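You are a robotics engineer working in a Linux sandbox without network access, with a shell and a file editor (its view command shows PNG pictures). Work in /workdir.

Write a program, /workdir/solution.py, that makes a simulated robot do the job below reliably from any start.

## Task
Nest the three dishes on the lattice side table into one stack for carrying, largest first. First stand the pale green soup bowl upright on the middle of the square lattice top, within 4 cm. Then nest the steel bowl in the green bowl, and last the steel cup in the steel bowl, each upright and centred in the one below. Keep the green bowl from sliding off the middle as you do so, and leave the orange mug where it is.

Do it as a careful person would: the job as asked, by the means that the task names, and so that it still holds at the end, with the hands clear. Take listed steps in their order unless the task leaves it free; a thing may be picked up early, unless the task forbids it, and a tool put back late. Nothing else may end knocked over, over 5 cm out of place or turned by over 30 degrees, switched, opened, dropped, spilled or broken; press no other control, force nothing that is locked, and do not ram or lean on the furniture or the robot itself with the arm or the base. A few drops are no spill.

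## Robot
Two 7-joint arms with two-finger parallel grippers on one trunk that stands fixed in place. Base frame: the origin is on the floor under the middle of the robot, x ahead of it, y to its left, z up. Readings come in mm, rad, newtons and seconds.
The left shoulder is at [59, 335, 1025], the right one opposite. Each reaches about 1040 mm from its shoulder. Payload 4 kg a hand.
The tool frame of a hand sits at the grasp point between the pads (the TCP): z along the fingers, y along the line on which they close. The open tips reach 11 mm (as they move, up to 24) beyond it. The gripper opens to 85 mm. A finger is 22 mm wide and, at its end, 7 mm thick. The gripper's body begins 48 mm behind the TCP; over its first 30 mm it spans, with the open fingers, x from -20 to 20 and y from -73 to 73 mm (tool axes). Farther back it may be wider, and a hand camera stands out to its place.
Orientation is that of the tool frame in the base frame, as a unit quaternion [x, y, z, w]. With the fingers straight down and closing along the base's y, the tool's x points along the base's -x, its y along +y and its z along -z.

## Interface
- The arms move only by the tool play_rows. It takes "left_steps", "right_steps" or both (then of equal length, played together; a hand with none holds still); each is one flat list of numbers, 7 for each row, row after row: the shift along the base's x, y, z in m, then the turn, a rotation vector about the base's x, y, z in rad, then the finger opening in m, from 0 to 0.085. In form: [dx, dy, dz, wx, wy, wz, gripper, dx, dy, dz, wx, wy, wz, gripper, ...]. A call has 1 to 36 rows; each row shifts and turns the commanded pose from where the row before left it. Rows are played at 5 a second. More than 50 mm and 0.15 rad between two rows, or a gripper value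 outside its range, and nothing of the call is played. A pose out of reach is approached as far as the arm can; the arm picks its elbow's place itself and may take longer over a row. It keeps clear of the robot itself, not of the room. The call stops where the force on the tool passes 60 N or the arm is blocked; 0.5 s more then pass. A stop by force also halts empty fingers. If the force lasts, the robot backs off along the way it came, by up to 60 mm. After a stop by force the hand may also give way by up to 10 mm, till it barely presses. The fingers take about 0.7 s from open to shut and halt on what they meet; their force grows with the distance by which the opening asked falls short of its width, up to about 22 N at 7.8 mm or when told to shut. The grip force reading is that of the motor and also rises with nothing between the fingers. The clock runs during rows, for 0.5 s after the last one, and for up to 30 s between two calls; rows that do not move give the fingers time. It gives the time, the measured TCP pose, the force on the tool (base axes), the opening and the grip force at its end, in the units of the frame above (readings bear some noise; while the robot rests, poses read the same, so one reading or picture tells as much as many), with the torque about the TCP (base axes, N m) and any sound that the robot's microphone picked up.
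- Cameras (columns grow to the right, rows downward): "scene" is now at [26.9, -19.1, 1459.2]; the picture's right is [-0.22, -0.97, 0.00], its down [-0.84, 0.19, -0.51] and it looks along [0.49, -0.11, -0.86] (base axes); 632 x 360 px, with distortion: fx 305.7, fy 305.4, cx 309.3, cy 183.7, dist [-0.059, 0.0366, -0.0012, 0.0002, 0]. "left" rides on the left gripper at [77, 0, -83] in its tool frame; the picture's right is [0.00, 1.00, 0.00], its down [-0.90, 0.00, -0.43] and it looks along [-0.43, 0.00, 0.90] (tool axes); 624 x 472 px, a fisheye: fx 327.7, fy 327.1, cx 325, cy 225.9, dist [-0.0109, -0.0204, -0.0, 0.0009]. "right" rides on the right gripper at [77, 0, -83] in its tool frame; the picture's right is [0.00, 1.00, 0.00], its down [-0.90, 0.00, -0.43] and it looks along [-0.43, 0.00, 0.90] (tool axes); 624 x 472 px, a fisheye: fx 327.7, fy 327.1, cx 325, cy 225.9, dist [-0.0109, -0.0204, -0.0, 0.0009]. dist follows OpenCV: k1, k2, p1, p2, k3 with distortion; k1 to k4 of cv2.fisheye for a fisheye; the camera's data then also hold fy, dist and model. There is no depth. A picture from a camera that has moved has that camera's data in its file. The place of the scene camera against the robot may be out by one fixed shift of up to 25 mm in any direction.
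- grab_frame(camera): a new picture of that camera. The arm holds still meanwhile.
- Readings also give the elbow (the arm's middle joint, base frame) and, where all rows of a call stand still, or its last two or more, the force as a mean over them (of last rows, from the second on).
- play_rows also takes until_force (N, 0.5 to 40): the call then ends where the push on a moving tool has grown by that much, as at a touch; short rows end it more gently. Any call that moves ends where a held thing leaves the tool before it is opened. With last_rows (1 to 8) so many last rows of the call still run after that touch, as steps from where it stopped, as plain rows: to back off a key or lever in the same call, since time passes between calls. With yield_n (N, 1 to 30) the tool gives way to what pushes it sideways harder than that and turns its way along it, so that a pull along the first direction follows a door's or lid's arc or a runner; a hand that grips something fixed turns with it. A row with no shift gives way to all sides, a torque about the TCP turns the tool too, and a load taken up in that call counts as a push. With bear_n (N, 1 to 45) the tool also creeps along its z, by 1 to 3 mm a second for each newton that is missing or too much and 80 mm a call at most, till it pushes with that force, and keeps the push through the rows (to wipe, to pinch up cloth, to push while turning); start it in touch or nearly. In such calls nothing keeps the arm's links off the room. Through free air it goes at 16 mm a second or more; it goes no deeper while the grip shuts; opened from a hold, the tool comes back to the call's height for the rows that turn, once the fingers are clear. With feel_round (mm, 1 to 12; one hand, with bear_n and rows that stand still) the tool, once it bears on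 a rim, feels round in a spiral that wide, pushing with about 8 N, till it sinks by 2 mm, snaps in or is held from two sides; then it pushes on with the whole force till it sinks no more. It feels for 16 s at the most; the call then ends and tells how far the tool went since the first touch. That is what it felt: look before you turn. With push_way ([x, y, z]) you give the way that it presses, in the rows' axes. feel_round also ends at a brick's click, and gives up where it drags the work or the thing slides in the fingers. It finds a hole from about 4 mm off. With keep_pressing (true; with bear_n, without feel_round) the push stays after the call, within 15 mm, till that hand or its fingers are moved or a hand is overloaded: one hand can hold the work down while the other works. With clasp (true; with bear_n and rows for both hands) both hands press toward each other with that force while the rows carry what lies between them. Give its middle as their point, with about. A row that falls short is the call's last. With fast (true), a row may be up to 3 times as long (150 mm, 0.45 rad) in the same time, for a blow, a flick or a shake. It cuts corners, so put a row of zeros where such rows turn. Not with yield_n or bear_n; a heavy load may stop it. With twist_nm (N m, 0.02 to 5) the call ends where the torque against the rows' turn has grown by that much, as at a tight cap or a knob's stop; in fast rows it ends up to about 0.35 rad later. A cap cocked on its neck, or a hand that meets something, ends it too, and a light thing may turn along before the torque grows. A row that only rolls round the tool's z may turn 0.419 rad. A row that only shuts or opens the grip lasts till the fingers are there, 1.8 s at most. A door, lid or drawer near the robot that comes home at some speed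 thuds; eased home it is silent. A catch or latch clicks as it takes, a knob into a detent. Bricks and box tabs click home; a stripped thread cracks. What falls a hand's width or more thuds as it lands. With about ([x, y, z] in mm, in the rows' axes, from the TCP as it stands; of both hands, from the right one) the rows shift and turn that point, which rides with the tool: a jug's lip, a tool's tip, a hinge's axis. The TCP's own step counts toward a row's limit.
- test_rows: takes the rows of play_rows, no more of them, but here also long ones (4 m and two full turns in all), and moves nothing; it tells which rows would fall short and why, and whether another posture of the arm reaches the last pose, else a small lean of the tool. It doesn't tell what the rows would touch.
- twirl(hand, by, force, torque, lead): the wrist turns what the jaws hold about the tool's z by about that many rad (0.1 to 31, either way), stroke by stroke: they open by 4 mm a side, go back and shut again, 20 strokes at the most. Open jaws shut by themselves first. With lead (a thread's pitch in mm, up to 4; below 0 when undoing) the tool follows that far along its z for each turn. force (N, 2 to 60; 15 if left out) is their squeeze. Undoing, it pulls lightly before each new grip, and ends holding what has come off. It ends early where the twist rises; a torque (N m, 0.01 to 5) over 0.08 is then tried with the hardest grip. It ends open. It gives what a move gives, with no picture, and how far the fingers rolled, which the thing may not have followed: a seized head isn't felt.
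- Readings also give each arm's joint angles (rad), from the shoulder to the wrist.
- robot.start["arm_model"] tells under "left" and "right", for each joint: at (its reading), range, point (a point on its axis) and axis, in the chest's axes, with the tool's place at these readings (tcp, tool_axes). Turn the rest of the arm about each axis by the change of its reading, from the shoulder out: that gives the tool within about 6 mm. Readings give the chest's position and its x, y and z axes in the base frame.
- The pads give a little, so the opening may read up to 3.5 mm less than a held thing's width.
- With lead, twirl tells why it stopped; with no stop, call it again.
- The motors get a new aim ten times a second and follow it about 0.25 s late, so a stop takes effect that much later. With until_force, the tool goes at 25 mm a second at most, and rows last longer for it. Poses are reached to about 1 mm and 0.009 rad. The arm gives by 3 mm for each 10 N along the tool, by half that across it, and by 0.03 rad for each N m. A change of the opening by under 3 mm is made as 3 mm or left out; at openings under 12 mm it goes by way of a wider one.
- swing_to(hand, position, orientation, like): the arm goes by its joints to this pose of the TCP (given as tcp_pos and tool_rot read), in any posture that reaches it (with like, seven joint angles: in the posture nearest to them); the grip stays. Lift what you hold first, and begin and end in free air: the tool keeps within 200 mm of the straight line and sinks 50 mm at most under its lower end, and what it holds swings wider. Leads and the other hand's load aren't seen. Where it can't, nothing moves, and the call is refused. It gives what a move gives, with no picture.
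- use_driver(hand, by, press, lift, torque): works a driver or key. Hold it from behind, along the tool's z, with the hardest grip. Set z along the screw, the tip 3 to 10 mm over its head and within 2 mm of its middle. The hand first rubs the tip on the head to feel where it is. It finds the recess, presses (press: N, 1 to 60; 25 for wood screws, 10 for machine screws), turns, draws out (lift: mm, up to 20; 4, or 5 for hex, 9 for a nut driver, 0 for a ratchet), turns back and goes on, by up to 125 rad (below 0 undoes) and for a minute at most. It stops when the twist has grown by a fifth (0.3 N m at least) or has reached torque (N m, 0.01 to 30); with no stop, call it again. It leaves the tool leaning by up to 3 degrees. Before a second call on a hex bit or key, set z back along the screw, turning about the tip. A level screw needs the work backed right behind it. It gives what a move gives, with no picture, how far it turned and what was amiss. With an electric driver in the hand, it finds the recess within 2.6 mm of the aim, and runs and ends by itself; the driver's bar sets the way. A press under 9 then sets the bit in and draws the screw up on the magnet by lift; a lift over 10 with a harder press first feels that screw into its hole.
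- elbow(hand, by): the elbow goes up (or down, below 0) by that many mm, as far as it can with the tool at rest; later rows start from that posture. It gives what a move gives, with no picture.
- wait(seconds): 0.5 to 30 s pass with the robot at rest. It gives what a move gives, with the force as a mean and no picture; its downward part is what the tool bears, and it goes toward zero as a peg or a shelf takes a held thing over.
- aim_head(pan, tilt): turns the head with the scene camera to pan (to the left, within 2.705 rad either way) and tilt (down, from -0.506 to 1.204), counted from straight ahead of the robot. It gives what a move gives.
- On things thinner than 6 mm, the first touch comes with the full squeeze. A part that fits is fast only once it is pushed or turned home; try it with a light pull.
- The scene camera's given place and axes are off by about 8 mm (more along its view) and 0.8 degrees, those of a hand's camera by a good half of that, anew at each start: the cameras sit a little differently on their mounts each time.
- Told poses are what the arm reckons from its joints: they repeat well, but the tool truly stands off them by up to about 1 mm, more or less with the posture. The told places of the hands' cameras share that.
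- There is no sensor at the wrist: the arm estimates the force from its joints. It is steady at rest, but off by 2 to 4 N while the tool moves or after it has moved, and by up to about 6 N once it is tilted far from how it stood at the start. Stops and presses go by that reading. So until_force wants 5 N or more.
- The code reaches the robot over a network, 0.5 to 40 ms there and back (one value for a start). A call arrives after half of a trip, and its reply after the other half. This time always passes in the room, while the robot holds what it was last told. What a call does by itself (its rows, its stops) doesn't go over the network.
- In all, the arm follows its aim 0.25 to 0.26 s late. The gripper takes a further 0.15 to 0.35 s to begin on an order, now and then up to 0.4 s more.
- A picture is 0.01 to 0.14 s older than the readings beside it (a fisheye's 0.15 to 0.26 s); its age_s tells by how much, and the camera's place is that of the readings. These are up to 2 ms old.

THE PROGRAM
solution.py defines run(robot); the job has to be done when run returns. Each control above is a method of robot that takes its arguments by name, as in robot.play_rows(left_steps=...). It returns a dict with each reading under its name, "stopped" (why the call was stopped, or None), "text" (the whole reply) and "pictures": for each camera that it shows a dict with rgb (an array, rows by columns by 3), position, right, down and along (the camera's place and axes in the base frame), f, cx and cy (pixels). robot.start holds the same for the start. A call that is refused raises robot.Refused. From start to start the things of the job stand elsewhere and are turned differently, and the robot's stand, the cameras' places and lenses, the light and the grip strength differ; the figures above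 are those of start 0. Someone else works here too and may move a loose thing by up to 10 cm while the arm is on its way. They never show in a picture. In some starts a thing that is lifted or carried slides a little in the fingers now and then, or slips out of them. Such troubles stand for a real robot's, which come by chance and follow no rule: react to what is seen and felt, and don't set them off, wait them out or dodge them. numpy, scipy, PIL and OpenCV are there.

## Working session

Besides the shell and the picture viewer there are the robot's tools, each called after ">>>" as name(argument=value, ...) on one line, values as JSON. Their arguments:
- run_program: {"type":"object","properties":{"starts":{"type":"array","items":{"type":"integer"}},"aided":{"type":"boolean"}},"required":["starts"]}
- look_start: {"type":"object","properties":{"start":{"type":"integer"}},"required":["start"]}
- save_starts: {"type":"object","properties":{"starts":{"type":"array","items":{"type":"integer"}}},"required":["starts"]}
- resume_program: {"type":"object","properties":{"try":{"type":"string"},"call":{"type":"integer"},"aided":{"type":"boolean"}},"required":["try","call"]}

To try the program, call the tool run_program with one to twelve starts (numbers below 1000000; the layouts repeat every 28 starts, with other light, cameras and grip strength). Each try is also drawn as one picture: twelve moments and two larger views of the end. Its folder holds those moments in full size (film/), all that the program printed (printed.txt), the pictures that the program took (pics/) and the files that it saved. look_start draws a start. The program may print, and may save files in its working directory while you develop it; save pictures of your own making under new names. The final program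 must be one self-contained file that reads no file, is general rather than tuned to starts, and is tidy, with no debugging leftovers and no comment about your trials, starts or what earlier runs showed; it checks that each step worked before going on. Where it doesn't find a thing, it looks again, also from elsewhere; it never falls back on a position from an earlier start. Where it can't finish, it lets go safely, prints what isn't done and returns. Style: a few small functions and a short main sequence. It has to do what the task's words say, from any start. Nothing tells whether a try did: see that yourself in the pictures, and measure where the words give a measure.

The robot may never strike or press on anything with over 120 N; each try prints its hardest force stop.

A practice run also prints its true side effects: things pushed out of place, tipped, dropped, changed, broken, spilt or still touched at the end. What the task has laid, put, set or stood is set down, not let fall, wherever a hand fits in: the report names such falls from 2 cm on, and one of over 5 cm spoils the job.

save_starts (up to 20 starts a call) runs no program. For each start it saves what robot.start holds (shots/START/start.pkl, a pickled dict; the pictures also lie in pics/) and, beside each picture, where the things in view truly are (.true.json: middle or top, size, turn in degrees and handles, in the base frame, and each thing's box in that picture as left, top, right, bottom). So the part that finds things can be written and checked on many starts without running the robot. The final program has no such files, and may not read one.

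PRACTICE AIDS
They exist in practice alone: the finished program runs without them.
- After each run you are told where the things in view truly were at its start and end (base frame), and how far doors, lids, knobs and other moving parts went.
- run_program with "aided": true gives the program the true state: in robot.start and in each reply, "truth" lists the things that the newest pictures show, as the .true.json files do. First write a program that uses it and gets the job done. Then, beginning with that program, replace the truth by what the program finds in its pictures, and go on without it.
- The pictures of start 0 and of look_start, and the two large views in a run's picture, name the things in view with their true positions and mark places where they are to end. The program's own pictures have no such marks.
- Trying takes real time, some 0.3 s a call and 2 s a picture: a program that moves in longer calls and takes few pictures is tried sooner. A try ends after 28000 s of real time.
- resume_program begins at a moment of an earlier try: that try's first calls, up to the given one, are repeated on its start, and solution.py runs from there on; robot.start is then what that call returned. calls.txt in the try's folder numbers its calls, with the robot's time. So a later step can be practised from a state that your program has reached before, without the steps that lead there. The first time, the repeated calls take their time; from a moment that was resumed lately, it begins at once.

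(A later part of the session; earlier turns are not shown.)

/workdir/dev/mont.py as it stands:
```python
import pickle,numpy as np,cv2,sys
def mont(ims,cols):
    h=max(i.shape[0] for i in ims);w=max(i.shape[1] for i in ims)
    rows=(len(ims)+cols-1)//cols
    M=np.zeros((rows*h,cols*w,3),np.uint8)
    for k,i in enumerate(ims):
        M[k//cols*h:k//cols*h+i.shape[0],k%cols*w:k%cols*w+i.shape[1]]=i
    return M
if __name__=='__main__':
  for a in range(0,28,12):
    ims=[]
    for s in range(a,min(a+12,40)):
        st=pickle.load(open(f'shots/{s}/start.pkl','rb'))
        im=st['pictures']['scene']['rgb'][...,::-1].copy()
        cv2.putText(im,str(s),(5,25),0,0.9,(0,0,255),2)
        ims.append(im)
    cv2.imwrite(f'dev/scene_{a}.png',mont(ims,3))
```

View /workdir/dev/scene_0.png

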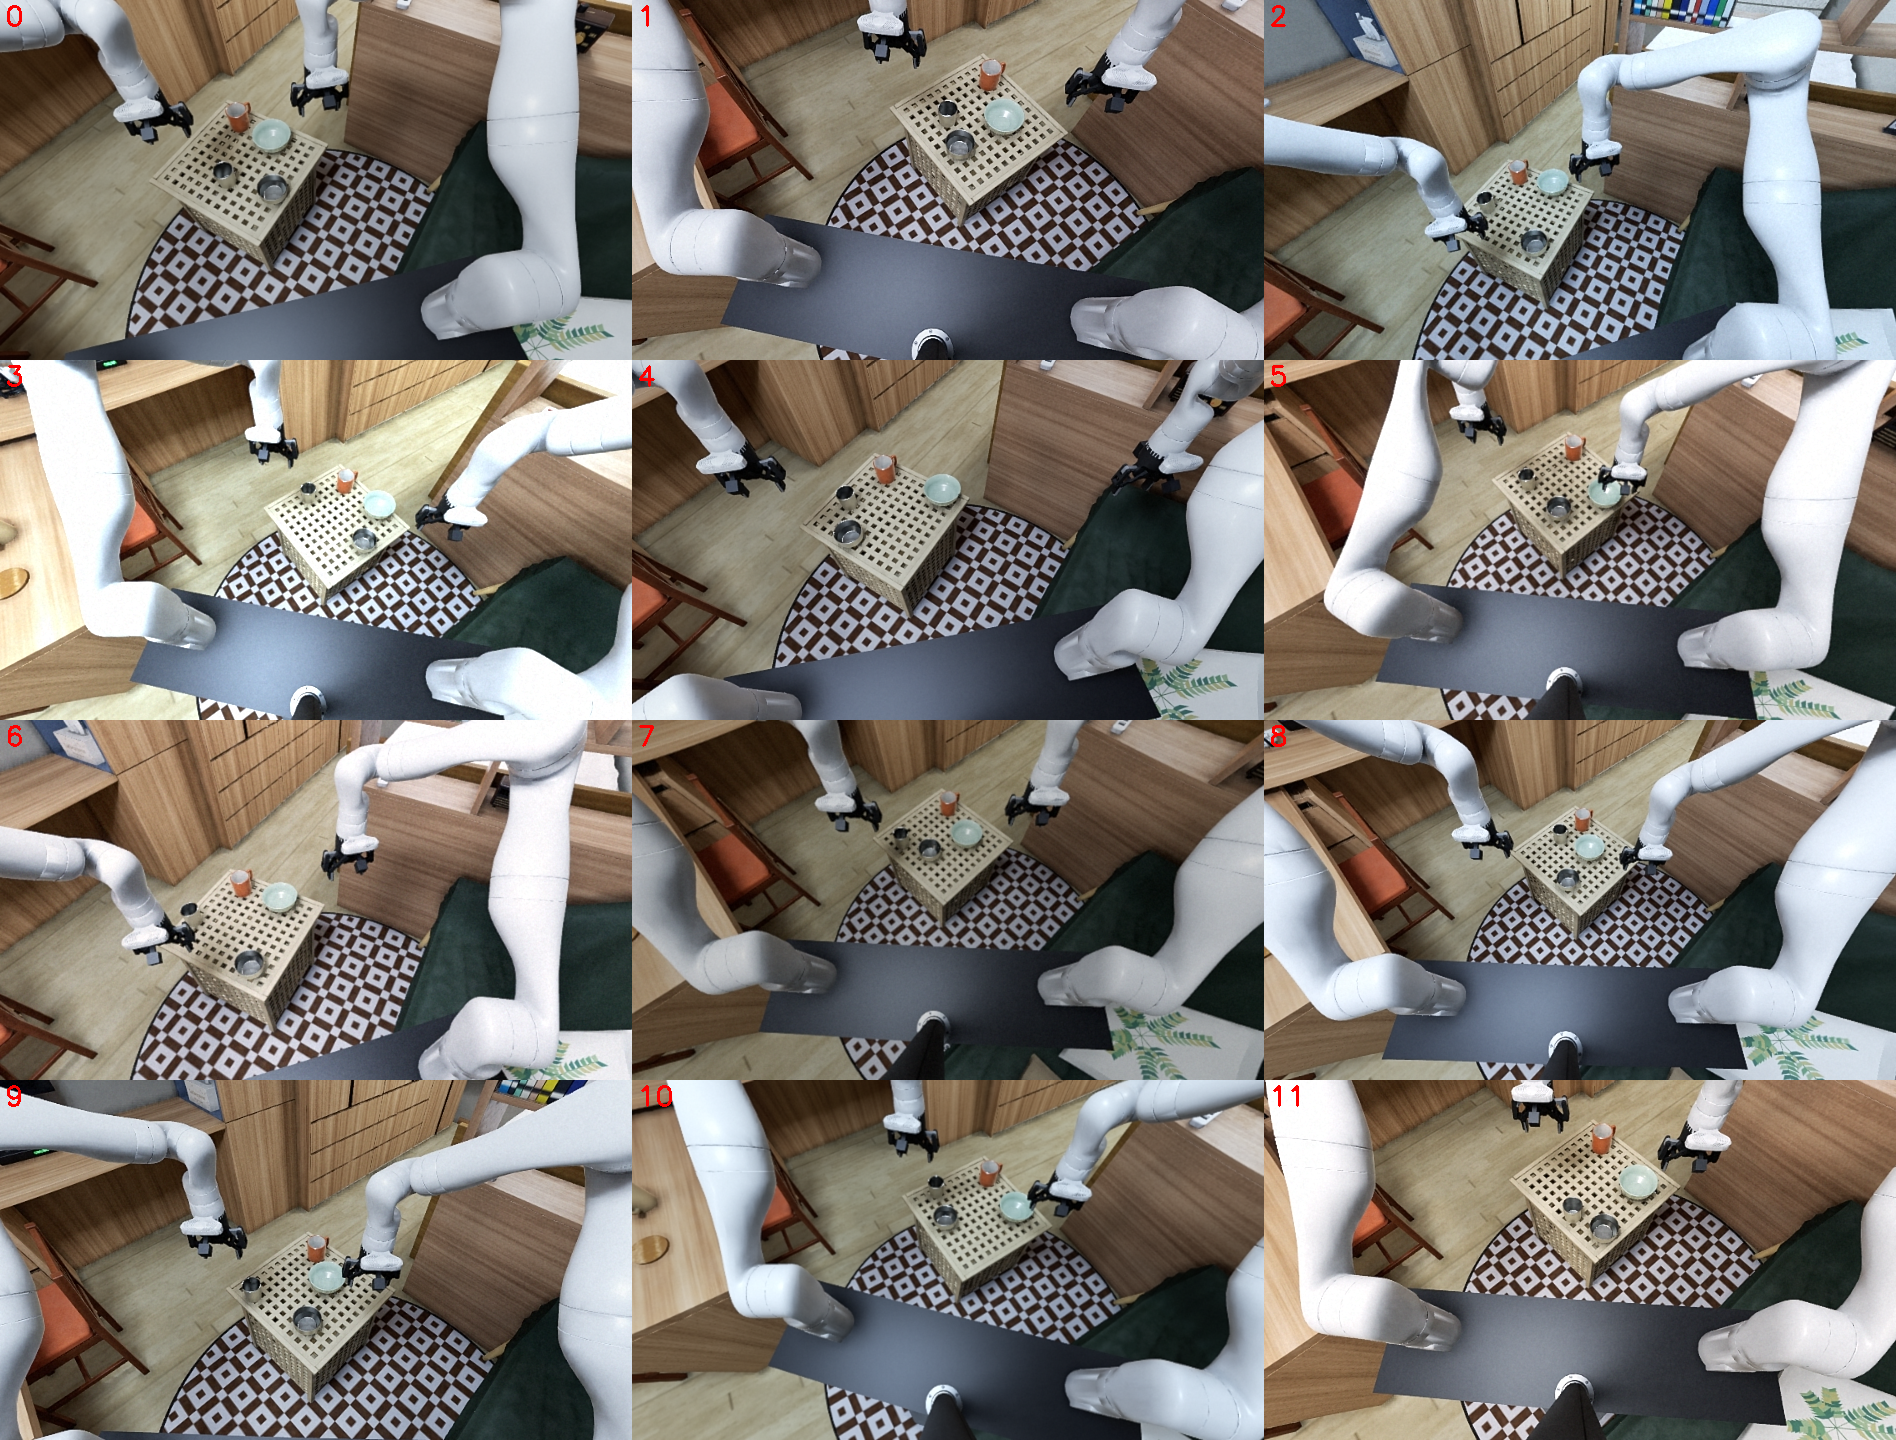

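View /workdir/dev/scene_12.png

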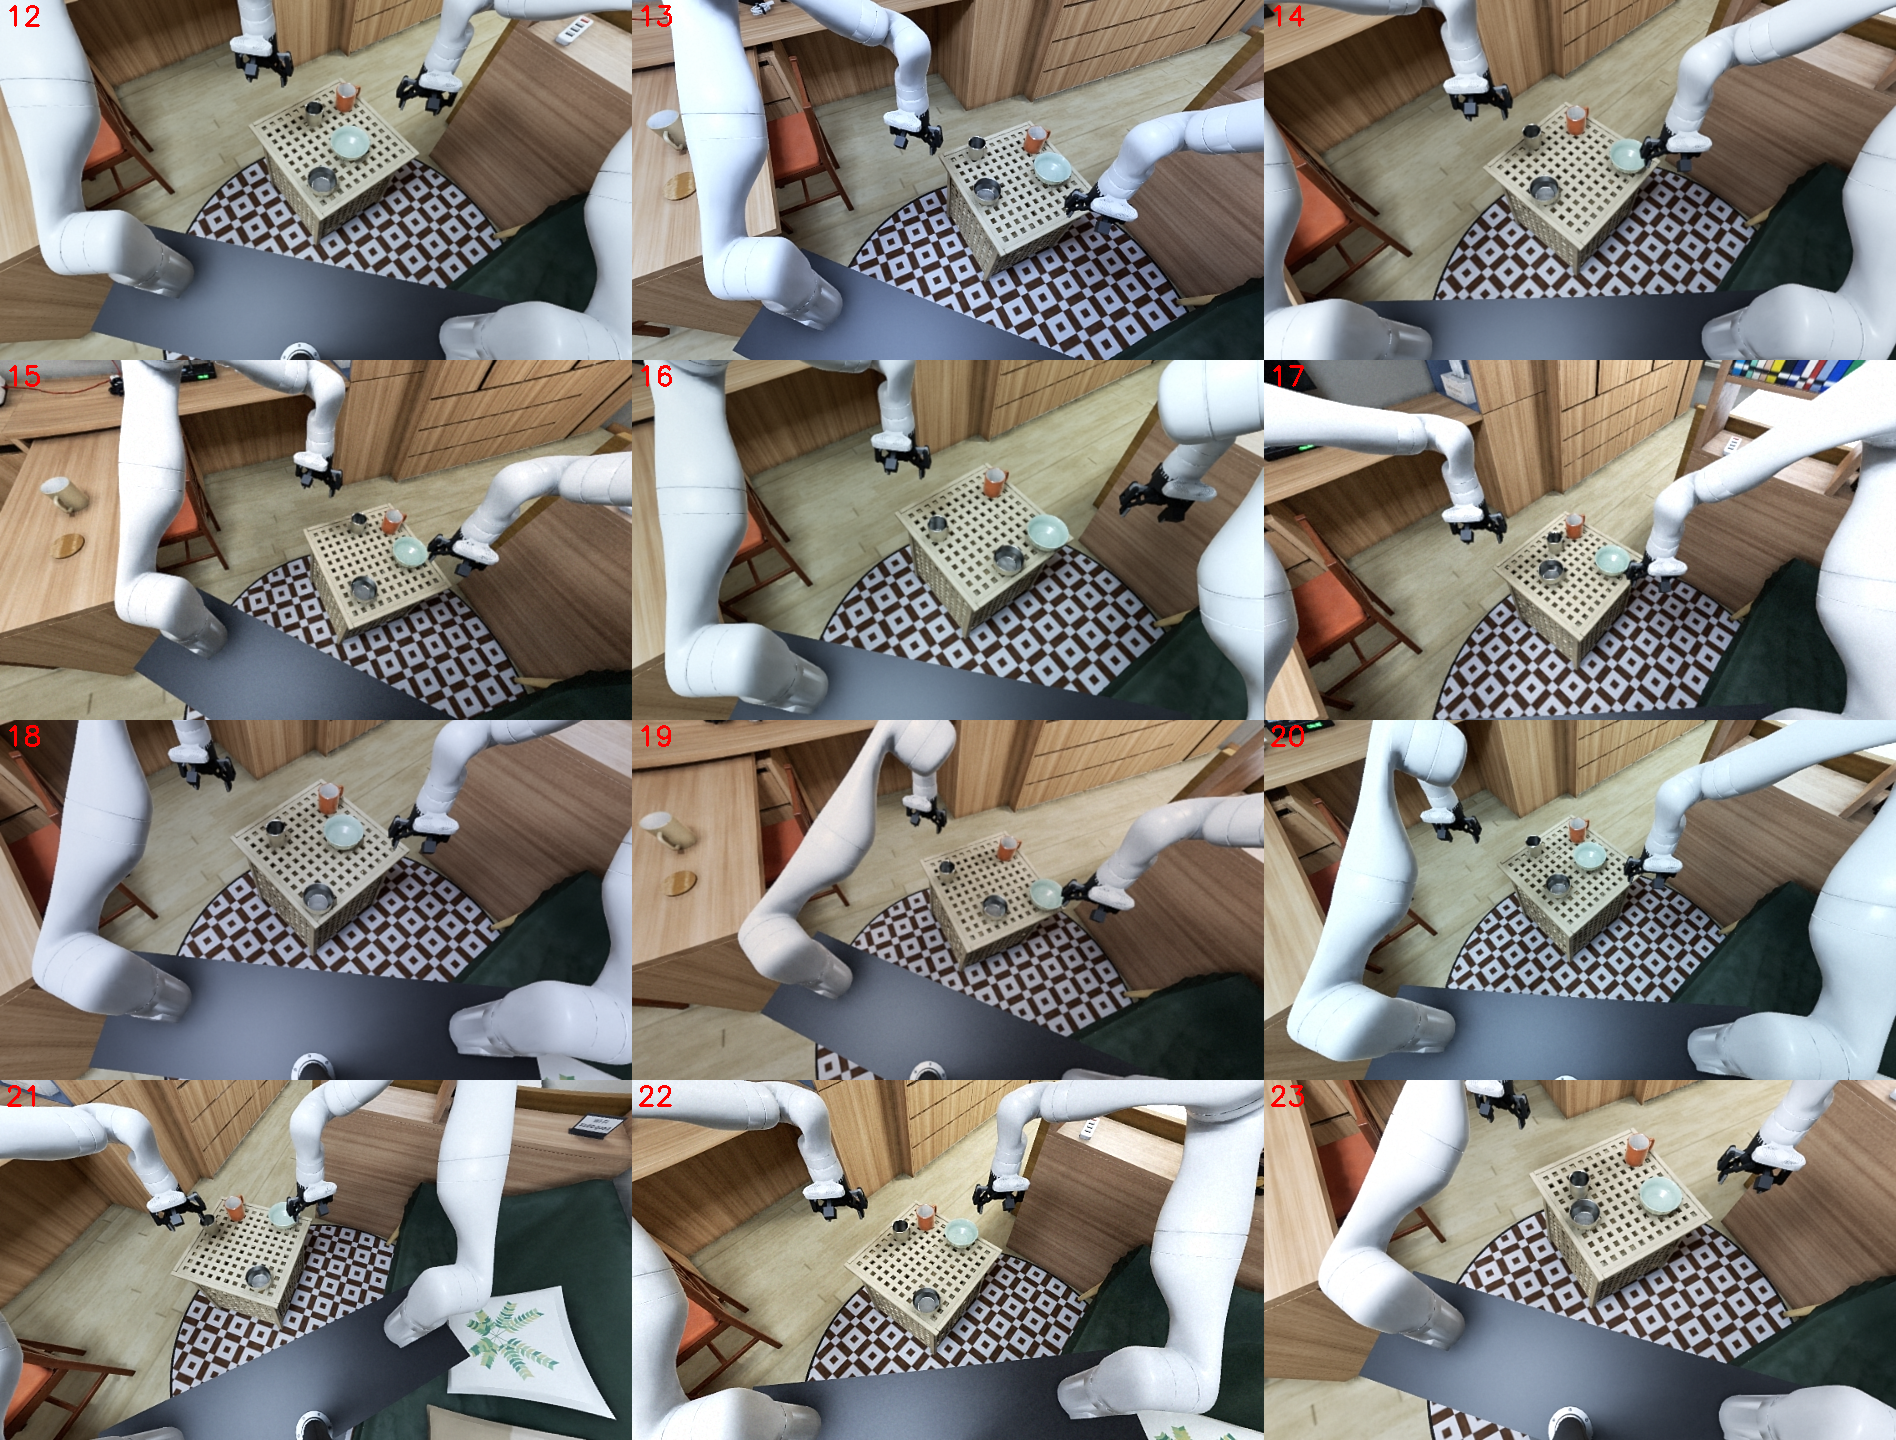

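```bash
cd /workdir && python3 - <<'E'
import sys; sys.path.insert(0,'dev')
from mont import *
ims=[]
for s in [1,2,5,7,9,12]:
    st=pickle.load(open(f'shots/{s}/start.pkl','rb'))
    for c in ['left','right']:
        p=st['pictures'][c]
        print(s,c,p['rgb'].shape,p['f'],p['cx'],p['cy'],p['dist'],p['model'])
        im=p['rgb'][...,::-1].copy()
        cv2.putText(im,f'{s} {c}',(5,25),0,0.9,(0,0,255),2)
        ims.append(im)
cv2.imwrite('dev/hands.png',mont(ims,3))
for s in range(40):
    st=pickle.load(open(f'shots/{s}/start.pkl','rb'))
    print(s,[(st['pictures'][c]['rgb'].shape[:2],st['pictures'][c]['f'],st['pictures'][c]['model']) for c in ['scene','left','right']])
E
```

```text
1 left (472, 624, 3) 327.7 325.0 225.9 [-0.0109 -0.0204 -0.      0.0009] fisheye
1 right (472, 624, 3) 327.7 325.0 225.9 [-0.0109 -0.0204 -0.      0.0009] fisheye
2 left (472, 624, 3) 327.7 325.0 225.9 [-0.0109 -0.0204 -0.      0.0009] fisheye
2 right (472, 624, 3) 327.7 325.0 225.9 [-0.0109 -0.0204 -0.      0.0009] fisheye
5 left (472, 624, 3) 327.7 325.0 225.9 [-0.0109 -0.0204 -0.      0.0009] fisheye
5 right (472, 624, 3) 327.7 325.0 225.9 [-0.0109 -0.0204 -0.      0.0009] fisheye
7 left (472, 624, 3) 327.7 325.0 225.9 [-0.0109 -0.0204 -0.      0.0009] fisheye
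7 right (472, 624, 3) 327.7 325.0 225.9 [-0.0109 -0.0204 -0.      0.0009] fisheye
9 left (472, 624, 3) 327.7 325.0 225.9 [-0.0109 -0.0204 -0.      0.0009] fisheye
9 right (472, 624, 3) 327.7 325.0 225.9 [-0.0109 -0.0204 -0.      0.0009] fisheye
12 left (472, 624, 3) 327.7 325.0 225.9 [-0.0109 -0.0204 -0.      0.0009] fisheye
12 right (472, 624, 3) 327.7 325.0 225.9 [-0.0109 -0.0204 -0.      0.0009] fisheye
0 [((360, 632), 305.7, 'radial'), ((472, 624), 327.7, 'fisheye'), ((472, 624), 327.7, 'fisheye')]
1 [((360, 632), 293.0, 'radial'), ((472, 624), 327.7, 'fisheye'), ((472, 624), 327.7, 'fisheye')]
2 [((360, 632), 269.0, 'radial'), ((472, 624), 327.7, 'fisheye'), ((472, 624), 327.7, 'fisheye')]
3 [((360, 632), 243.4, 'radial'), ((472, 624), 327.7, 'fisheye'), ((472, 624), 327.7, 'fisheye')]
4 [((360, 632), 297.3, 'radial'), ((472, 624), 327.7, 'fisheye'), ((472, 624), 327.7, 'fisheye')]
5 [((360, 632), 259.4, 'radial'), ((472, 624), 327.7, 'fisheye'), ((472, 624), 327.7, 'fisheye')]
6 [((360, 632), 299.8, 'radial'), ((472, 624), 327.7, 'fisheye'), ((472, 624), 327.7, 'fisheye')]
7 [((360, 632), 235.4, 'radial'), ((472, 624), 327.7, 'fisheye'), ((472, 624), 327.7, 'fisheye')]
8 [((360, 632), 234.8, 'radial'), ((472, 624), 327.7, 'fisheye'), ((472, 624), 327.7, 'fisheye')]
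9 [((360, 632), 296.3, 'radial'), ((472, 624), 327.7, 'fisheye'), ((472, 624), 327.7, 'fisheye')]
10 [((360, 632), 256.7, 'radial'), ((472, 624), 327.7, 'fisheye'), ((472, 624), 327.7, 'fisheye')]
11 [((360, 632), 282.7, 'radial'), ((472, 624), 327.7, 'fisheye'), ((472, 624), 327.7, 'fisheye')]
12 [((360, 632), 294.4, 'radial'), ((472, 624), 327.7, 'fisheye'), ((472, 624), 327.7, 'fisheye')]
13 [((360, 632), 290.6, 'radial'), ((472, 624), 327.7, 'fisheye'), ((472, 624), 327.7, 'fisheye')]
14 [((360, 632), 304.3, 'radial'), ((472, 624), 327.7, 'fisheye'), ((472, 624), 327.7, 'fisheye')]
15 [((360, 632), 251.2, 'radial'), ((472, 624), 327.7, 'fisheye'), ((472, 624), 327.7, 'fisheye')]
16 [((360, 632), 310.3, 'radial'), ((472, 624), 327.7, 'fisheye'), ((472, 624), 327.7, 'fisheye')]
17 [((360, 632), 275.4, 'radial'), ((472, 624), 327.7, 'fisheye'), ((472, 624), 327.7, 'fisheye')]
18 [((360, 632), 307.7, 'radial'), ((472, 624), 327.7, 'fisheye'), ((472, 624), 327.7, 'fisheye')]
19 [((360, 632), 253.1, 'radial'), ((472, 624), 327.7, 'fisheye'), ((472, 624), 327.7, 'fisheye')]
20 [((360, 632), 259.9, 'radial'), ((472, 624), 327.7, 'fisheye'), ((472, 624), 327.7, 'fisheye')]
21 [((360, 632), 246.4, 'radial'), ((472, 624), 327.7, 'fisheye'), ((472, 624), 327.7, 'fisheye')]
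22 [((360, 632), 269.0, 'radial'), ((472, 624), 327.7, 'fisheye'), ((472, 624), 327.7, 'fisheye')]
23 [((360, 632), 313.1, 'radial'), ((472, 624), 327.7, 'fisheye'), ((472, 624), 327.7, 'fisheye')]
24 [((360, 632), 254.2, 'radial'), ((472, 624), 327.7, 'fisheye'), ((472, 624), 327.7, 'fisheye')]
25 [((360, 632), 253.0, 'radial'), ((472, 624), 327.7, 'fisheye'), ((472, 624), 327.7, 'fisheye')]
26 [((360, 632), 246.0, 'radial'), ((472, 624), 327.7, 'fisheye'), ((472, 624), 327.7, 'fisheye')]
27 [((360, 632), 284.2, 'radial'), ((472, 624), 327.7, 'fisheye'), ((472, 624), 327.7, 'fisheye')]
28 [((360, 632), 226.7, 'radial'), ((472, 624), 327.7, 'fisheye'), ((472, 624), 327.7, 'fisheye')]
29 [((360, 632), 270.0, 'radial'), ((472, 624), 327.7, 'fisheye'), ((472, 624), 327.7, 'fisheye')]
30 [((360, 632), 283.6, 'radial'), ((472, 624), 327.7, 'fisheye'), ((472, 624), 327.7, 'fisheye')]
31 [((360, 632), 254.8, 'radial'), ((472, 624), 327.7, 'fisheye'), ((472, 624), 327.7, 'fisheye')]
32 [((360, 632), 241.1, 'radial'), ((472, 624), 327.7, 'fisheye'), ((472, 624), 327.7, 'fisheye')]
33 [((360, 632), 298.2, 'radial'), ((472, 624), 327.7, 'fisheye'), ((472, 624), 327.7, 'fisheye')]
34 [((360, 632), 256.8, 'radial'), ((472, 624), 327.7, 'fisheye'), ((472, 624), 327.7, 'fisheye')]
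35 [((360, 632), 298.8, 'radial'), ((472, 624), 327.7, 'fisheye'), ((472, 624), 327.7, 'fisheye')]
36 [((360, 632), 312.6, 'radial'), ((472, 624), 327.7, 'fisheye'), ((472, 624), 327.7, 'fisheye')]
37 [((360, 632), 231.7, 'radial'), ((472, 624), 327.7, 'fisheye'), ((472, 624), 327.7, 'fisheye')]
38 [((360, 632), 273.8, 'radial'), ((472, 624), 327.7, 'fisheye'), ((472, 624), 327.7, 'fisheye')]
39 [((360, 632), 300.3, 'radial'), ((472, 624), 327.7, 'fisheye'), ((472, 624), 327.7, 'fisheye')]
```

View /workdir/dev/hands.png

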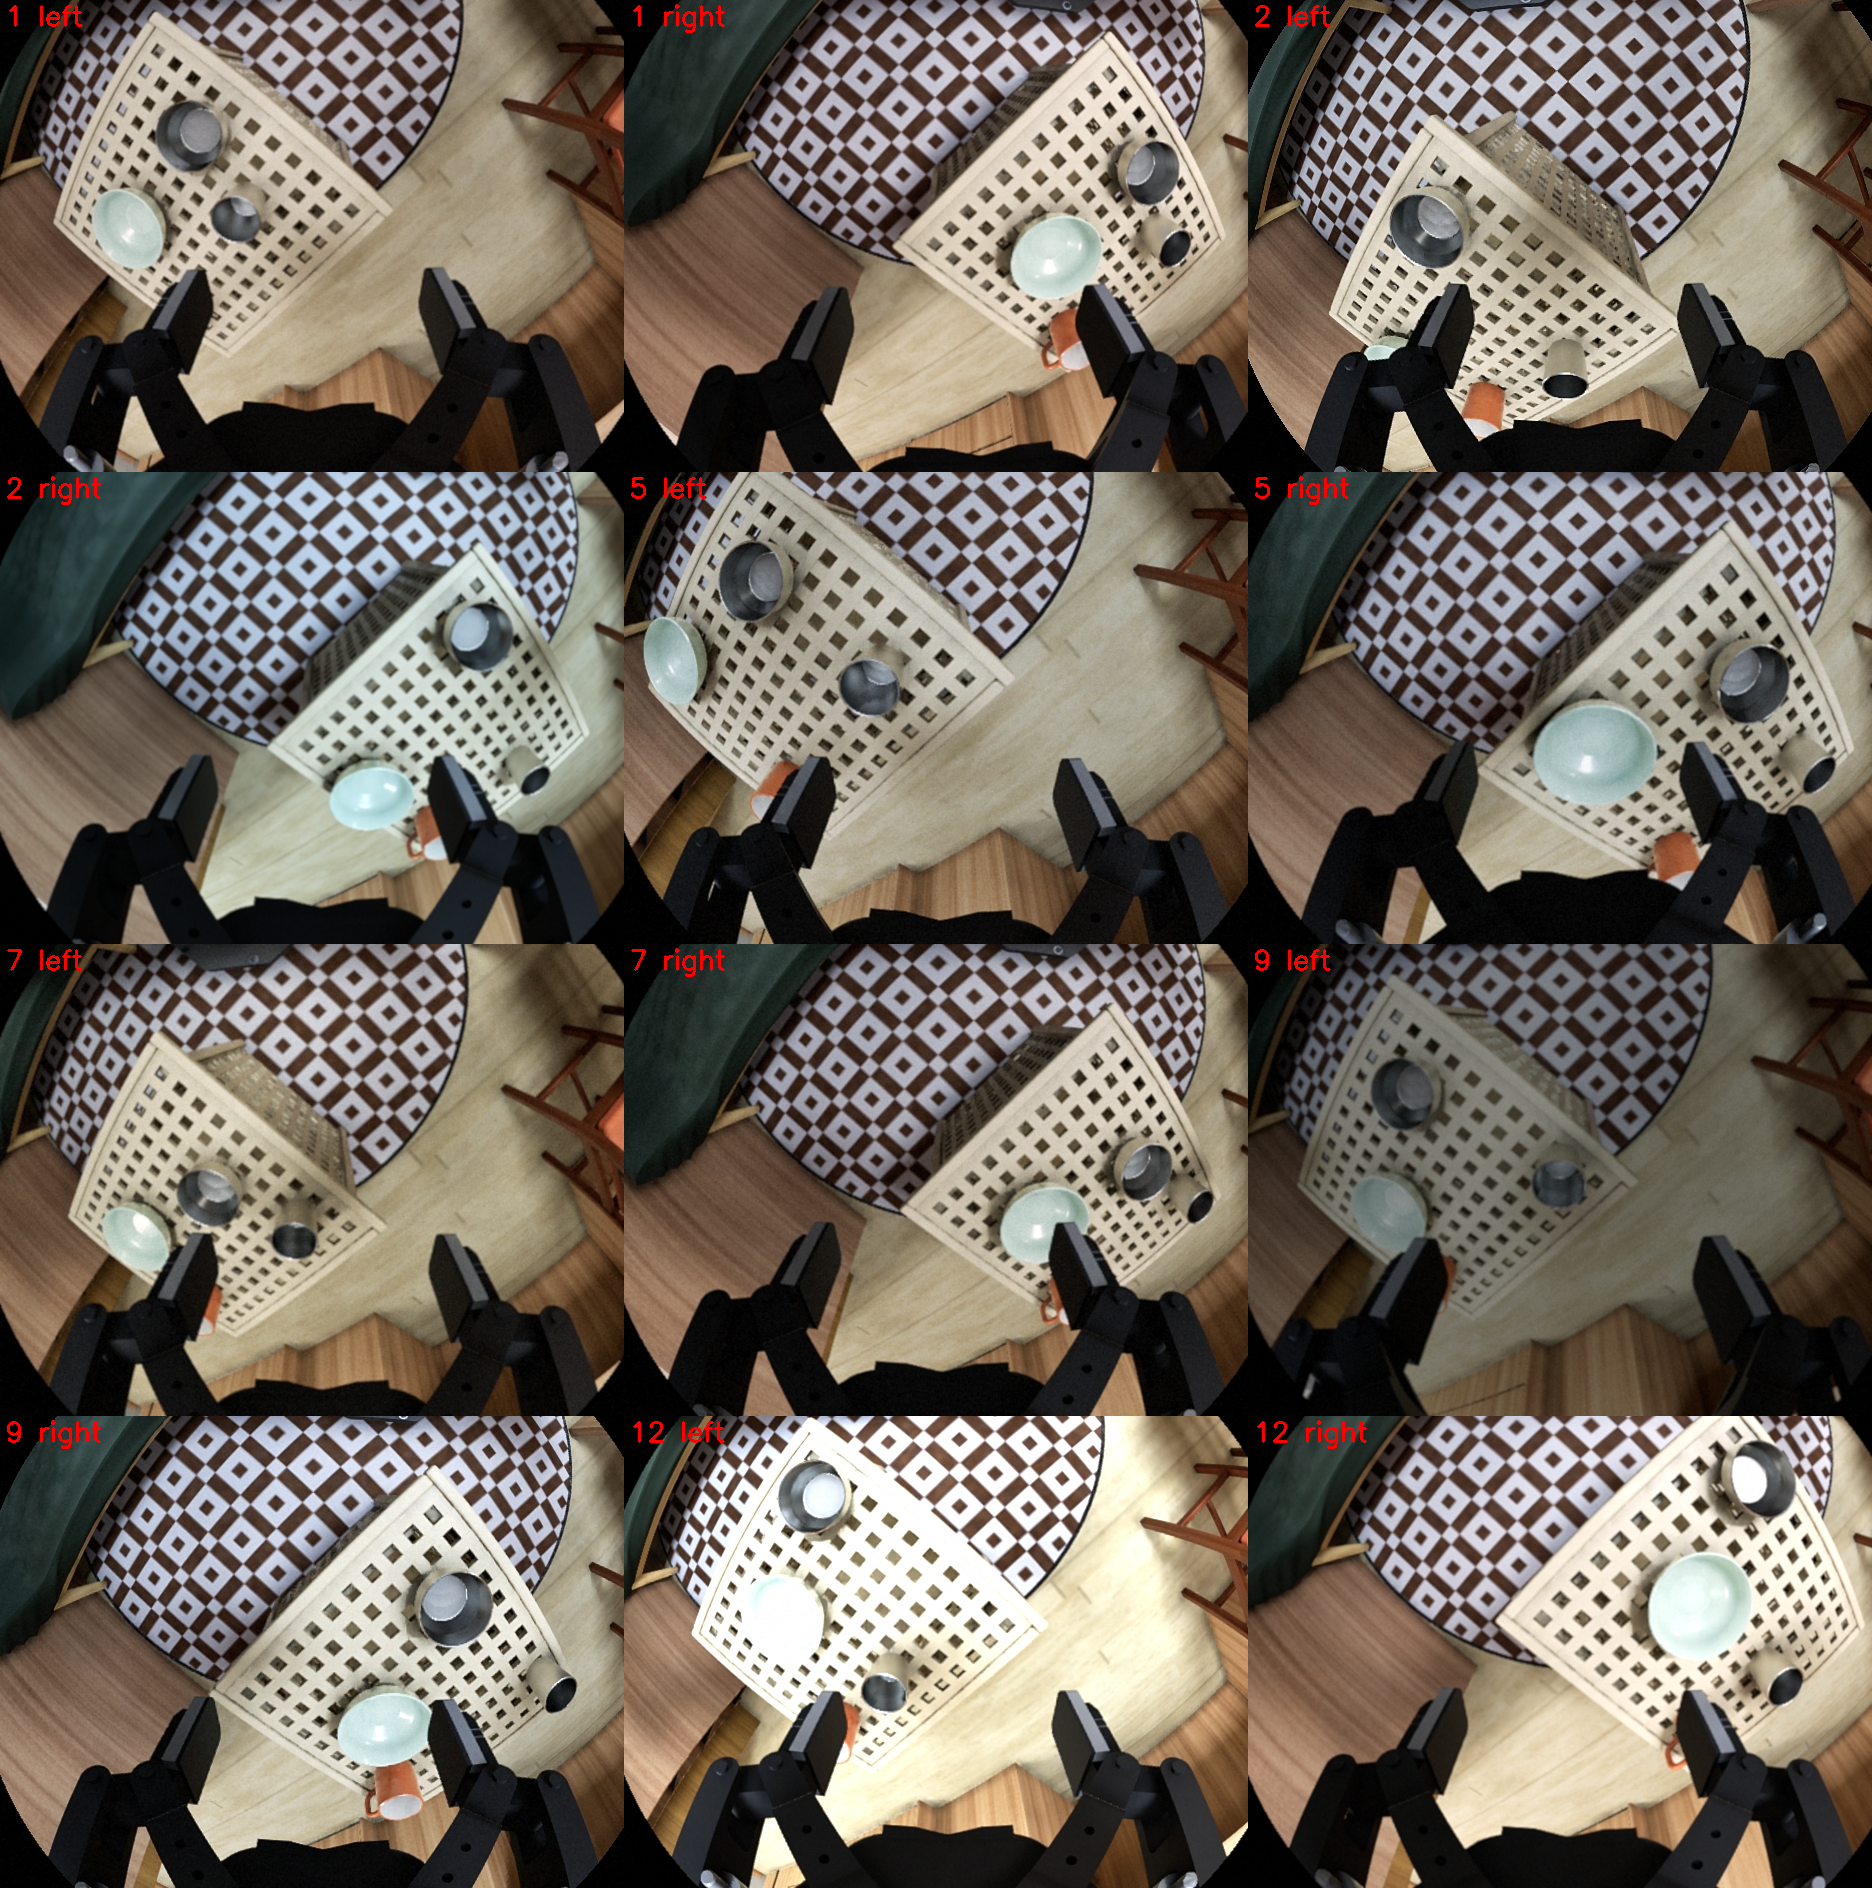

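```bash
cd /workdir && cat > dev/kin.py <<'E'
import numpy as np,pickle
from scipy.spatial.transform import Rotation as Rot
st=pickle.load(open('/workdir/shots/0/start.pkl','rb'))
def fk(m,q):
    R=np.eye(3);t=np.zeros(3);pts=[];axs=[]
    for p,a,d in zip(m['point'],m['axis'],np.array(q)-m['at']):
        p=np.array(p);a=np.array(a)
        pts.append(R@p+t);axs.append(R@a)
        r=Rot.from_rotvec(a/np.linalg.norm(a)*d).as_matrix()
        t=R@(p-r@p)+t;R=R@r
    return R@m['tcp']+t+[0,0,1025],R@np.array(m['tool_axes']).T,np.array(pts)+[0,0,1025],np.array(axs)
if __name__=='__main__':
    for h in ['left','right']:
        m=st['arm_model'][h]
        p,R,pts,ax=fk(m,np.zeros(7))
        print(h,p.round(1),R.round(2),pts.round(1),ax.round(2),sep='\n')
E
python3 dev/kin.py
cat > solution.py <<'E'
import numpy as np, pickle
from scipy.spatial.transform import Rotation as Rot
def run(robot):
    s=robot.start
    print({k:v for k,v in s.items() if k not in('pictures','arm_model','text')})
    r=robot.play_rows(left_steps=[0,0,-0.01,0,0,0,0.085]*2)
    print(r.keys(), r['pictures'].keys()); print(r['text'])
    r=robot.test_rows(left_steps=[0.3,-0.2,-0.3,0,0,0,0.085])
    print(r)
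    r=robot.test_rows(left_steps=[0.0,0,0,0,0,3.1,0.085])
    print(r)
    r=robot.test_rows(left_steps=[0.0,0,0,0,0,-3.1,0.085])
    print(r)
    r=robot.test_rows(right_steps=[0.0,0,0,0,0,3.1,0.085])
    print(r)
    r=robot.test_rows(right_steps=[0.0,0,0,0,0,-3.1,0.085])
    print(r)
    r=robot.grab_frame(camera='left')
    print(r.keys(), r['pictures'].keys()); print(r['text'])
    r=robot.aim_head(pan=0,tilt=0.95)
    print(r.keys(), r['pictures'].keys()); print(r['text'])
    r=robot.wait(seconds=0.5)
    print(r.keys(), r['pictures'].keys()); print(r['text'])
    import os; print(os.getcwd(), os.listdir('.'))
E
```

```text
left
[  60.   328.6 2069.7]
[[-1. -0. -0.]
 [ 0. -1. -0.]
 [-0. -0.  1.]]
[[  60.   330.   896.6]
 [  60.   335.4 1025. ]
 [  60.   341.7 1235.4]
 [  60.   335.3 1445.8]
 [  60.   328.9 1654.2]
 [  60.1  328.8 1760.2]
 [  60.1  328.6 1927.6]]
[[ 0.  0. -1.]
 [ 0.  1.  0.]
 [ 0. -0.  1.]
 [ 0.  1.  0.]
 [ 0.  0.  1.]
 [ 0.  1.  0.]
 [-0. -0.  1.]]
right
[  59.9 -328.5 2069.5]
[[-1. -0. -0.]
 [ 0. -1.  0.]
 [-0.  0.  1.]]
[[  60.  -330.   896.6]
 [  60.  -335.4 1025. ]
 [  60.1 -341.7 1235.4]
 [  60.  -335.3 1445.7]
 [  60.  -328.9 1654.1]
 [  60.  -328.8 1760. ]
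 [  59.9 -328.6 1927.5]]
[[ 0.  0.  1.]
 [ 0.  1.  0.]
 [-0. -0. -1.]
 [ 0.  1. -0.]
 [ 0. -0. -1.]
 [ 0.  1. -0.]
 [ 0. -0. -1.]]
```

>>> run_program(starts=[0], aided=true)

```text
start 0: the program ran to its end; ended at 3 s after 9 calls; force stops 0; side effects: none; picture: runs/003_start0/film.png
truly, at the start (base frame, mm): soup bowl middle [800.0, -54.0, 526.0], turned -105.0 degrees; lattice tray top [739.0, 81.0, 495.0], turned -135.0 degrees; steel rice bowl middle [573.0, -18.0, 523.0], turned -76.0 degrees; steel cup middle [663.0, 136.0, 535.0], turned 144.0 degrees; lattice tray middle [739.0, 81.0, 491.0], turned -133.0 degrees
truly, at the end (base frame, mm): soup bowl middle [800.0, -54.0, 526.0], turned -105.0 degrees; lattice tray top [739.0, 81.0, 495.0], turned -135.0 degrees; steel rice bowl middle [573.0, -18.0, 523.0], turned -76.0 degrees; steel cup middle [663.0, 136.0, 535.0], turned 144.0 degrees; lattice tray middle [739.0, 81.0, 491.0], turned -133.0 degrees
'stopped', 'text', 'time', 'left_tcp_pos', 'left_tool_rot', 'left_contact_force', 'left_ft_torque', 'left_finger_gap', 'left_grip_force', 'left_joint angles', 'left_elbow', 'right_tcp_pos', 'right_tool_rot', 'right_contact_force', 'right_ft_torque', 'right_finger_gap', 'right_grip_force', 'right_joint angles', 'right_elbow', 'chest position', 'chest axes', 'head pan, tilt', 'truth', 'pictures']) dict_keys([])
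time: 2.3
left_tcp_pos: [593.2, 202.5, 841.3]
left_tool_rot: [0.0, 1.0, 0.0, 0.0]
left_contact_force: [-1.0, -1.9, 0.3]
left_ft_torque: [0.28, -0.13, 0.23]
left_finger_gap: 85.0
left_grip_force: 0.0
left_joint angles: [-0.194, 0.93, -0.84, 1.396, 0.719, 1.133, 2.393]
left_elbow: [387.0, 402.0, 1280.2]
right_tcp_pos: [598.8, -186.0, 854.7]
right_tool_rot: [0.0, 1.0, 0.0, 0.0]
right_contact_force: [0.0, 0.2, 0.0]
right_ft_torque: [-0.03, -0.01, 0.01]
right_finger_gap: 85.0
right_grip_force: 0.0
right_joint angles: [-0.096, 0.878, -0.696, 1.344, 0.579, 1.124, 2.471]
right_elbow: [378.7, -367.9, 1297.1]
chest position: [-0.1, -0.1, 1024.9]
chest axes: [[1.0, 0.0, 0.0], [0.0, 1.0, 0.0], [0.0, 0.0, 1.0]]
head pan, tilt: [0.0, 0.951]
dict_keys(['stopped', 'text', 'time', 'left_tcp_pos', 'left_tool_rot', 'left_contact_force', 'left_mean force', 'left_ft_torque', 'left_finger_gap', 'left_grip_force', 'left_joint angles', 'left_elbow', 'right_tcp_pos', 'right_tool_rot', 'right_contact_force', 'right_mean force', 'right_ft_torque', 'right_finger_gap', 'right_grip_force', 'right_joint angles', 'right_elbow', 'chest position', 'chest axes', 'head pan, tilt', 'truth', 'pictures']) dict_keys([])
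time: 3.3
left_tcp_pos: [593.1, 202.5, 841.3]
left_tool_rot: [0.0, 1.0, -0.001, 0.0]
left_contact_force: [-1.1, -1.9, 0.3]
left_mean force: [-1.03, -1.88, 0.3]
left_ft_torque: [0.28, -0.14, 0.22]
left_finger_gap: 85.0
left_grip_force: 0.0
left_joint angles: [-0.194, 0.93, -0.84, 1.396, 0.719, 1.133, 2.393]
left_elbow: [387.0, 402.0, 1280.2]
right_tcp_pos: [598.8, -186.0, 854.7]
right_tool_rot: [0.0, 1.0, 0.0, 0.0]
right_contact_force: [0.0, 0.2, 0.0]
right_mean force: [-0.02, 0.17, -0.04]
right_ft_torque: [-0.03, 0.0, 0.02]
right_finger_gap: 85.0
right_grip_force: 0.0
right_joint angles: [-0.096, 0.878, -0.696, 1.344, 0.579, 1.124, 2.471]
right_elbow: [378.7, -367.9, 1297.1]
chest position: [-0.1, -0.1, 1024.9]
chest axes: [[1.0, 0.0, 0.0], [0.0, 1.0, 0.0], [0.0, 0.0, 1.0]]
head pan, tilt: [0.0, 0.951]
/workdir/runs/003_start0 ['.link', 'solution.py', 'printed.txt', 'pics']
```

```bash
cd /workdir && ls runs/003_start0 runs/003_start0/* && cut -c1-900 runs/003_start0/printed.txt | grep -v '^left_\|^right_\|^chest' | head -40; cat runs/003_start0/calls.txt
```

```text
runs/003_start0/calls.txt
runs/003_start0/film.png
runs/003_start0/printed.txt
runs/003_start0/solution.py

runs/003_start0:
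calls.txt
film
film.png
pics
printed.txt
solution.py

runs/003_start0/film:
00_0s.png
01_0s.png
02_0s.png
03_0s.png
04_0s.png
05_0s.png
06_3s.png
07_3s.png
08_3s.png
09_3s.png
10_3s.png
11_3s.png

runs/003_start0/pics:
000_left.json
000_left.png
000_right.json
000_right.png
000_scene.json
000_scene.png
007_left.json
007_left.png
{'stopped': None, 'time': 0.0, 'left_tcp_pos': [592.9, 203.0, 861.2], 'left_tool_rot': [0.0, 1.0, -0.001, 0.0], 'left_contact_force': [0.0, 0.0, 0.0], 'left_ft_torque': [0.0, 0.0, 0.0], 'left_finger_gap': 85.0, 'left_grip_force': 0.0, 'left_joint angles': [-0.201, 0.906, -0.857, 1.377, 0.7, 1.173, 2.407], 'left_elbow': [380.1, 403.3, 1288.0], 'right_tcp_pos': [598.8, -186.0, 854.7], 'right_tool_rot': [0.0, 1.0, 0.0, 0.0], 'right_contact_force': [0.0, 0.0, 0.0], 'right_ft_torque': [0.0, 0.0, 0.0], 'right_finger_gap': 85.0, 'right_grip_force': 0.1, 'right_joint angles': [-0.096, 0.878, -0.696, 1.344, 0.579, 1.124, 2.471], 'right_elbow': [378.7, -367.9, 1297.1], 'chest position': [-0.1, -0.1, 1024.9], 'chest axes': [[1.0, 0.0, 0.0], [0.0, 1.0, 0.0], [0.0, 0.0, 1.0]], 'head pan, tilt': [-0.227, 1.04], 'truth': [{'name': 'soup bowl', 'centre': [800.0, -54.0, 526.0], 'size': [146.0, 142.0, 61.
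dict_keys(['stopped', 'text', 'time', 'left_tcp_pos', 'left_tool_rot', 'left_contact_force', 'left_ft_torque', 'left_finger_gap', 'left_grip_force', 'left_joint angles', 'left_elbow', 'right_tcp_pos', 'right_tool_rot', 'right_contact_force', 'right_ft_torque', 'right_finger_gap', 'right_grip_force', 'right_joint angles', 'right_elbow', "left joints allow a turn about the tool's z of", 'chest position', 'chest axes', 'head pan, tilt', 'truth', 'pictures']) dict_keys([])
time: 0.9
left joints allow a turn about the tool's z of: [0.873, -6.283]
head pan, tilt: [-0.227, 1.04]
{'stopped': None, 'text': 'left hand would fall short: row 1 (row 1: joint 4 at its end (1 is at the shoulder); short by 212.0 mm and 0.0 rad; no clear posture reaches the last pose from here)', 'left hand would fall short': 'row 1 (row 1: joint 4 at its end (1 is at the shoulder); short by 212.0 mm and 0.0 rad; no clear posture reaches the last pose from here)', 'truth': [{'name': 'soup bowl', 'centre': [800.0, -54.0, 526.0], 'size': [146.0, 142.0, 61.0], 'yaw': -105.0, 'tilt': 0, 'foot_top_z': [495.0, 556.0]}, {'name': 'lattice tray', 'top': [739.0, 81.0, 495.0], 'size': [400.0, 380.0], 'yaw': -135.0}, {'name': 'steel rice bowl', 'centre': [573.0, -18.0, 523.0], 'size': [104.0, 99.0, 55.0], 'yaw': -76.0, 'tilt': 0, 'foot_top_z': [495.0, 550.0]}, {'name': 'steel cup', 'centre': [663.0, 136.0, 535.0], 'size': [72.0, 68.0, 80.0], 'yaw': 144.0, 'tilt': 0, 'foot_top_z': [495.0, 575.0]}, {'n
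{'stopped': None, 'text': 'every row is in reach', 'every row is in reach': '', 'truth': [{'name': 'soup bowl', 'centre': [800.0, -54.0, 526.0], 'size': [146.0, 142.0, 61.0], 'yaw': -105.0, 'tilt': 0, 'foot_top_z': [495.0, 556.0]}, {'name': 'lattice tray', 'top': [739.0, 81.0, 495.0], 'size': [400.0, 380.0], 'yaw': -135.0}, {'name': 'steel rice bowl', 'centre': [573.0, -18.0, 523.0], 'size': [104.0, 99.0, 55.0], 'yaw': -76.0, 'tilt': 0, 'foot_top_z': [495.0, 550.0]}, {'name': 'steel cup', 'centre': [663.0, 136.0, 535.0], 'size': [72.0, 68.0, 80.0], 'yaw': 144.0, 'tilt': 0, 'foot_top_z': [495.0, 575.0]}, {'name': 'lattice tray', 'centre': [739.0, 81.0, 491.0], 'size': [500.0, 480.0, 20.0], 'yaw': -133.0, 'tilt': 0, 'foot_top_z': [481.0, 501.0]}], 'pictures': {}}
{'stopped': None, 'text': 'left hand would fall short: row 1 (row 1: joint 7 at its end (1 is at the shoulder); short by 0.0 mm and 2.094 rad; another posture of the arm reaches the last pose)', 'left hand would fall short': 'row 1 (row 1: joint 7 at its end (1 is at the shoulder); short by 0.0 mm and 2.094 rad; another posture of the arm reaches the last pose)', 'truth': [{'name': 'soup bowl', 'centre': [800.0, -54.0, 526.0], 'size': [146.0, 142.0, 61.0], 'yaw': -105.0, 'tilt': 0, 'foot_top_z': [495.0, 556.0]}, {'name': 'lattice tray', 'top': [739.0, 81.0, 495.0], 'size': [400.0, 380.0], 'yaw': -135.0}, {'name': 'steel rice bowl', 'centre': [573.0, -18.0, 523.0], 'size': [104.0, 99.0, 55.0], 'yaw': -76.0, 'tilt': 0, 'foot_top_z': [495.0, 550.0]}, {'name': 'steel cup', 'centre': [663.0, 136.0, 535.0], 'size': [72.0, 68.0, 80.0], 'yaw': 144.0, 'tilt': 0, 'foot_top_z': [495.0, 575.0]}, {'n
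{'stopped': None, 'text': 'right hand would fall short: row 1 (row 1: joint 7 at its end (1 is at the shoulder); short by 1.0 mm and 2.094 rad; another posture of the arm reaches the last pose)', 'right hand would fall short': 'row 1 (row 1: joint 7 at its end (1 is at the shoulder); short by 1.0 mm and 2.094 rad; another posture of the arm reaches the last pose)', 'truth': [{'name': 'soup bowl', 'centre': [800.0, -54.0, 526.0], 'size': [146.0, 142.0, 61.0], 'yaw': -105.0, 'tilt': 0, 'foot_top_z': [495.0, 556.0]}, {'name': 'lattice tray', 'top': [739.0, 81.0, 495.0], 'size': [400.0, 380.0], 'yaw': -135.0}, {'name': 'steel rice bowl', 'centre': [573.0, -18.0, 523.0], 'size': [104.0, 99.0, 55.0], 'yaw': -76.0, 'tilt': 0, 'foot_top_z': [495.0, 550.0]}, {'name': 'steel cup', 'centre': [663.0, 136.0, 535.0], 'size': [72.0, 68.0, 80.0], 'yaw': 144.0, 'tilt': 0, 'foot_top_z': [495.0, 575.0]}, {
{'stopped': None, 'text': 'every row is in reach', 'every row is in reach': '', 'truth': [{'name': 'soup bowl', 'centre': [800.0, -54.0, 526.0], 'size': [146.0, 142.0, 61.0], 'yaw': -105.0, 'tilt': 0, 'foot_top_z': [495.0, 556.0]}, {'name': 'lattice tray', 'top': [739.0, 81.0, 495.0], 'size': [400.0, 380.0], 'yaw': -135.0}, {'name': 'steel rice bowl', 'centre': [573.0, -18.0, 523.0], 'size': [104.0, 99.0, 55.0], 'yaw': -76.0, 'tilt': 0, 'foot_top_z': [495.0, 550.0]}, {'name': 'steel cup', 'centre': [663.0, 136.0, 535.0], 'size': [72.0, 68.0, 80.0], 'yaw': 144.0, 'tilt': 0, 'foot_top_z': [495.0, 575.0]}, {'name': 'lattice tray', 'centre': [739.0, 81.0, 491.0], 'size': [500.0, 480.0, 20.0], 'yaw': -133.0, 'tilt': 0, 'foot_top_z': [481.0, 501.0]}], 'pictures': {}}
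dict_keys(['stopped', 'text', 'taken', 'truth', 'pictures']) dict_keys(['left'])
taken
dict_keys(['stopped', 'text', 'time', 'left_tcp_pos', 'left_tool_rot', 'left_contact_force', 'left_ft_torque', 'left_finger_gap', 'left_grip_force', 'left_joint angles', 'left_elbow', 'right_tcp_pos', 'right_tool_rot', 'right_contact_force', 'right_ft_torque', 'right_finger_gap', 'right_grip_force', 'right_joint angles', 'right_elbow', 'chest position', 'chest axes', 'head pan, tilt', 'truth', 'pictures']) dict_keys([])
time: 2.3
head pan, tilt: [0.0, 0.951]
dict_keys(['stopped', 'text', 'time', 'left_tcp_pos', 'left_tool_rot', 'left_contact_force', 'left_mean force', 'left_ft_torque', 'left_finger_gap', 'left_grip_force', 'left_joint angles', 'left_elbow', 'right_tcp_pos', 'right_tool_rot', 'right_contact_force', 'right_mean force', 'right_ft_torque', 'right_finger_gap', 'right_grip_force', 'right_joint angles', 'right_elbow', 'chest position', 'chest axes', 'head pan, tilt', 'truth', 'pictures']) dict_keys([])
time: 3.3
head pan, tilt: [0.0, 0.951]
/workdir/runs/003_start0 ['.link', 'solution.py', 'printed.txt', 'pics']
1 0.9 s play_rows
2 1.0 s test_rows
3 1.0 s test_rows
4 1.0 s test_rows
5 1.1 s test_rows
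6 1.1 s test_rows
7 1.1 s grab_frame
8 2.3 s aim_head
9 3.3 s wait
```

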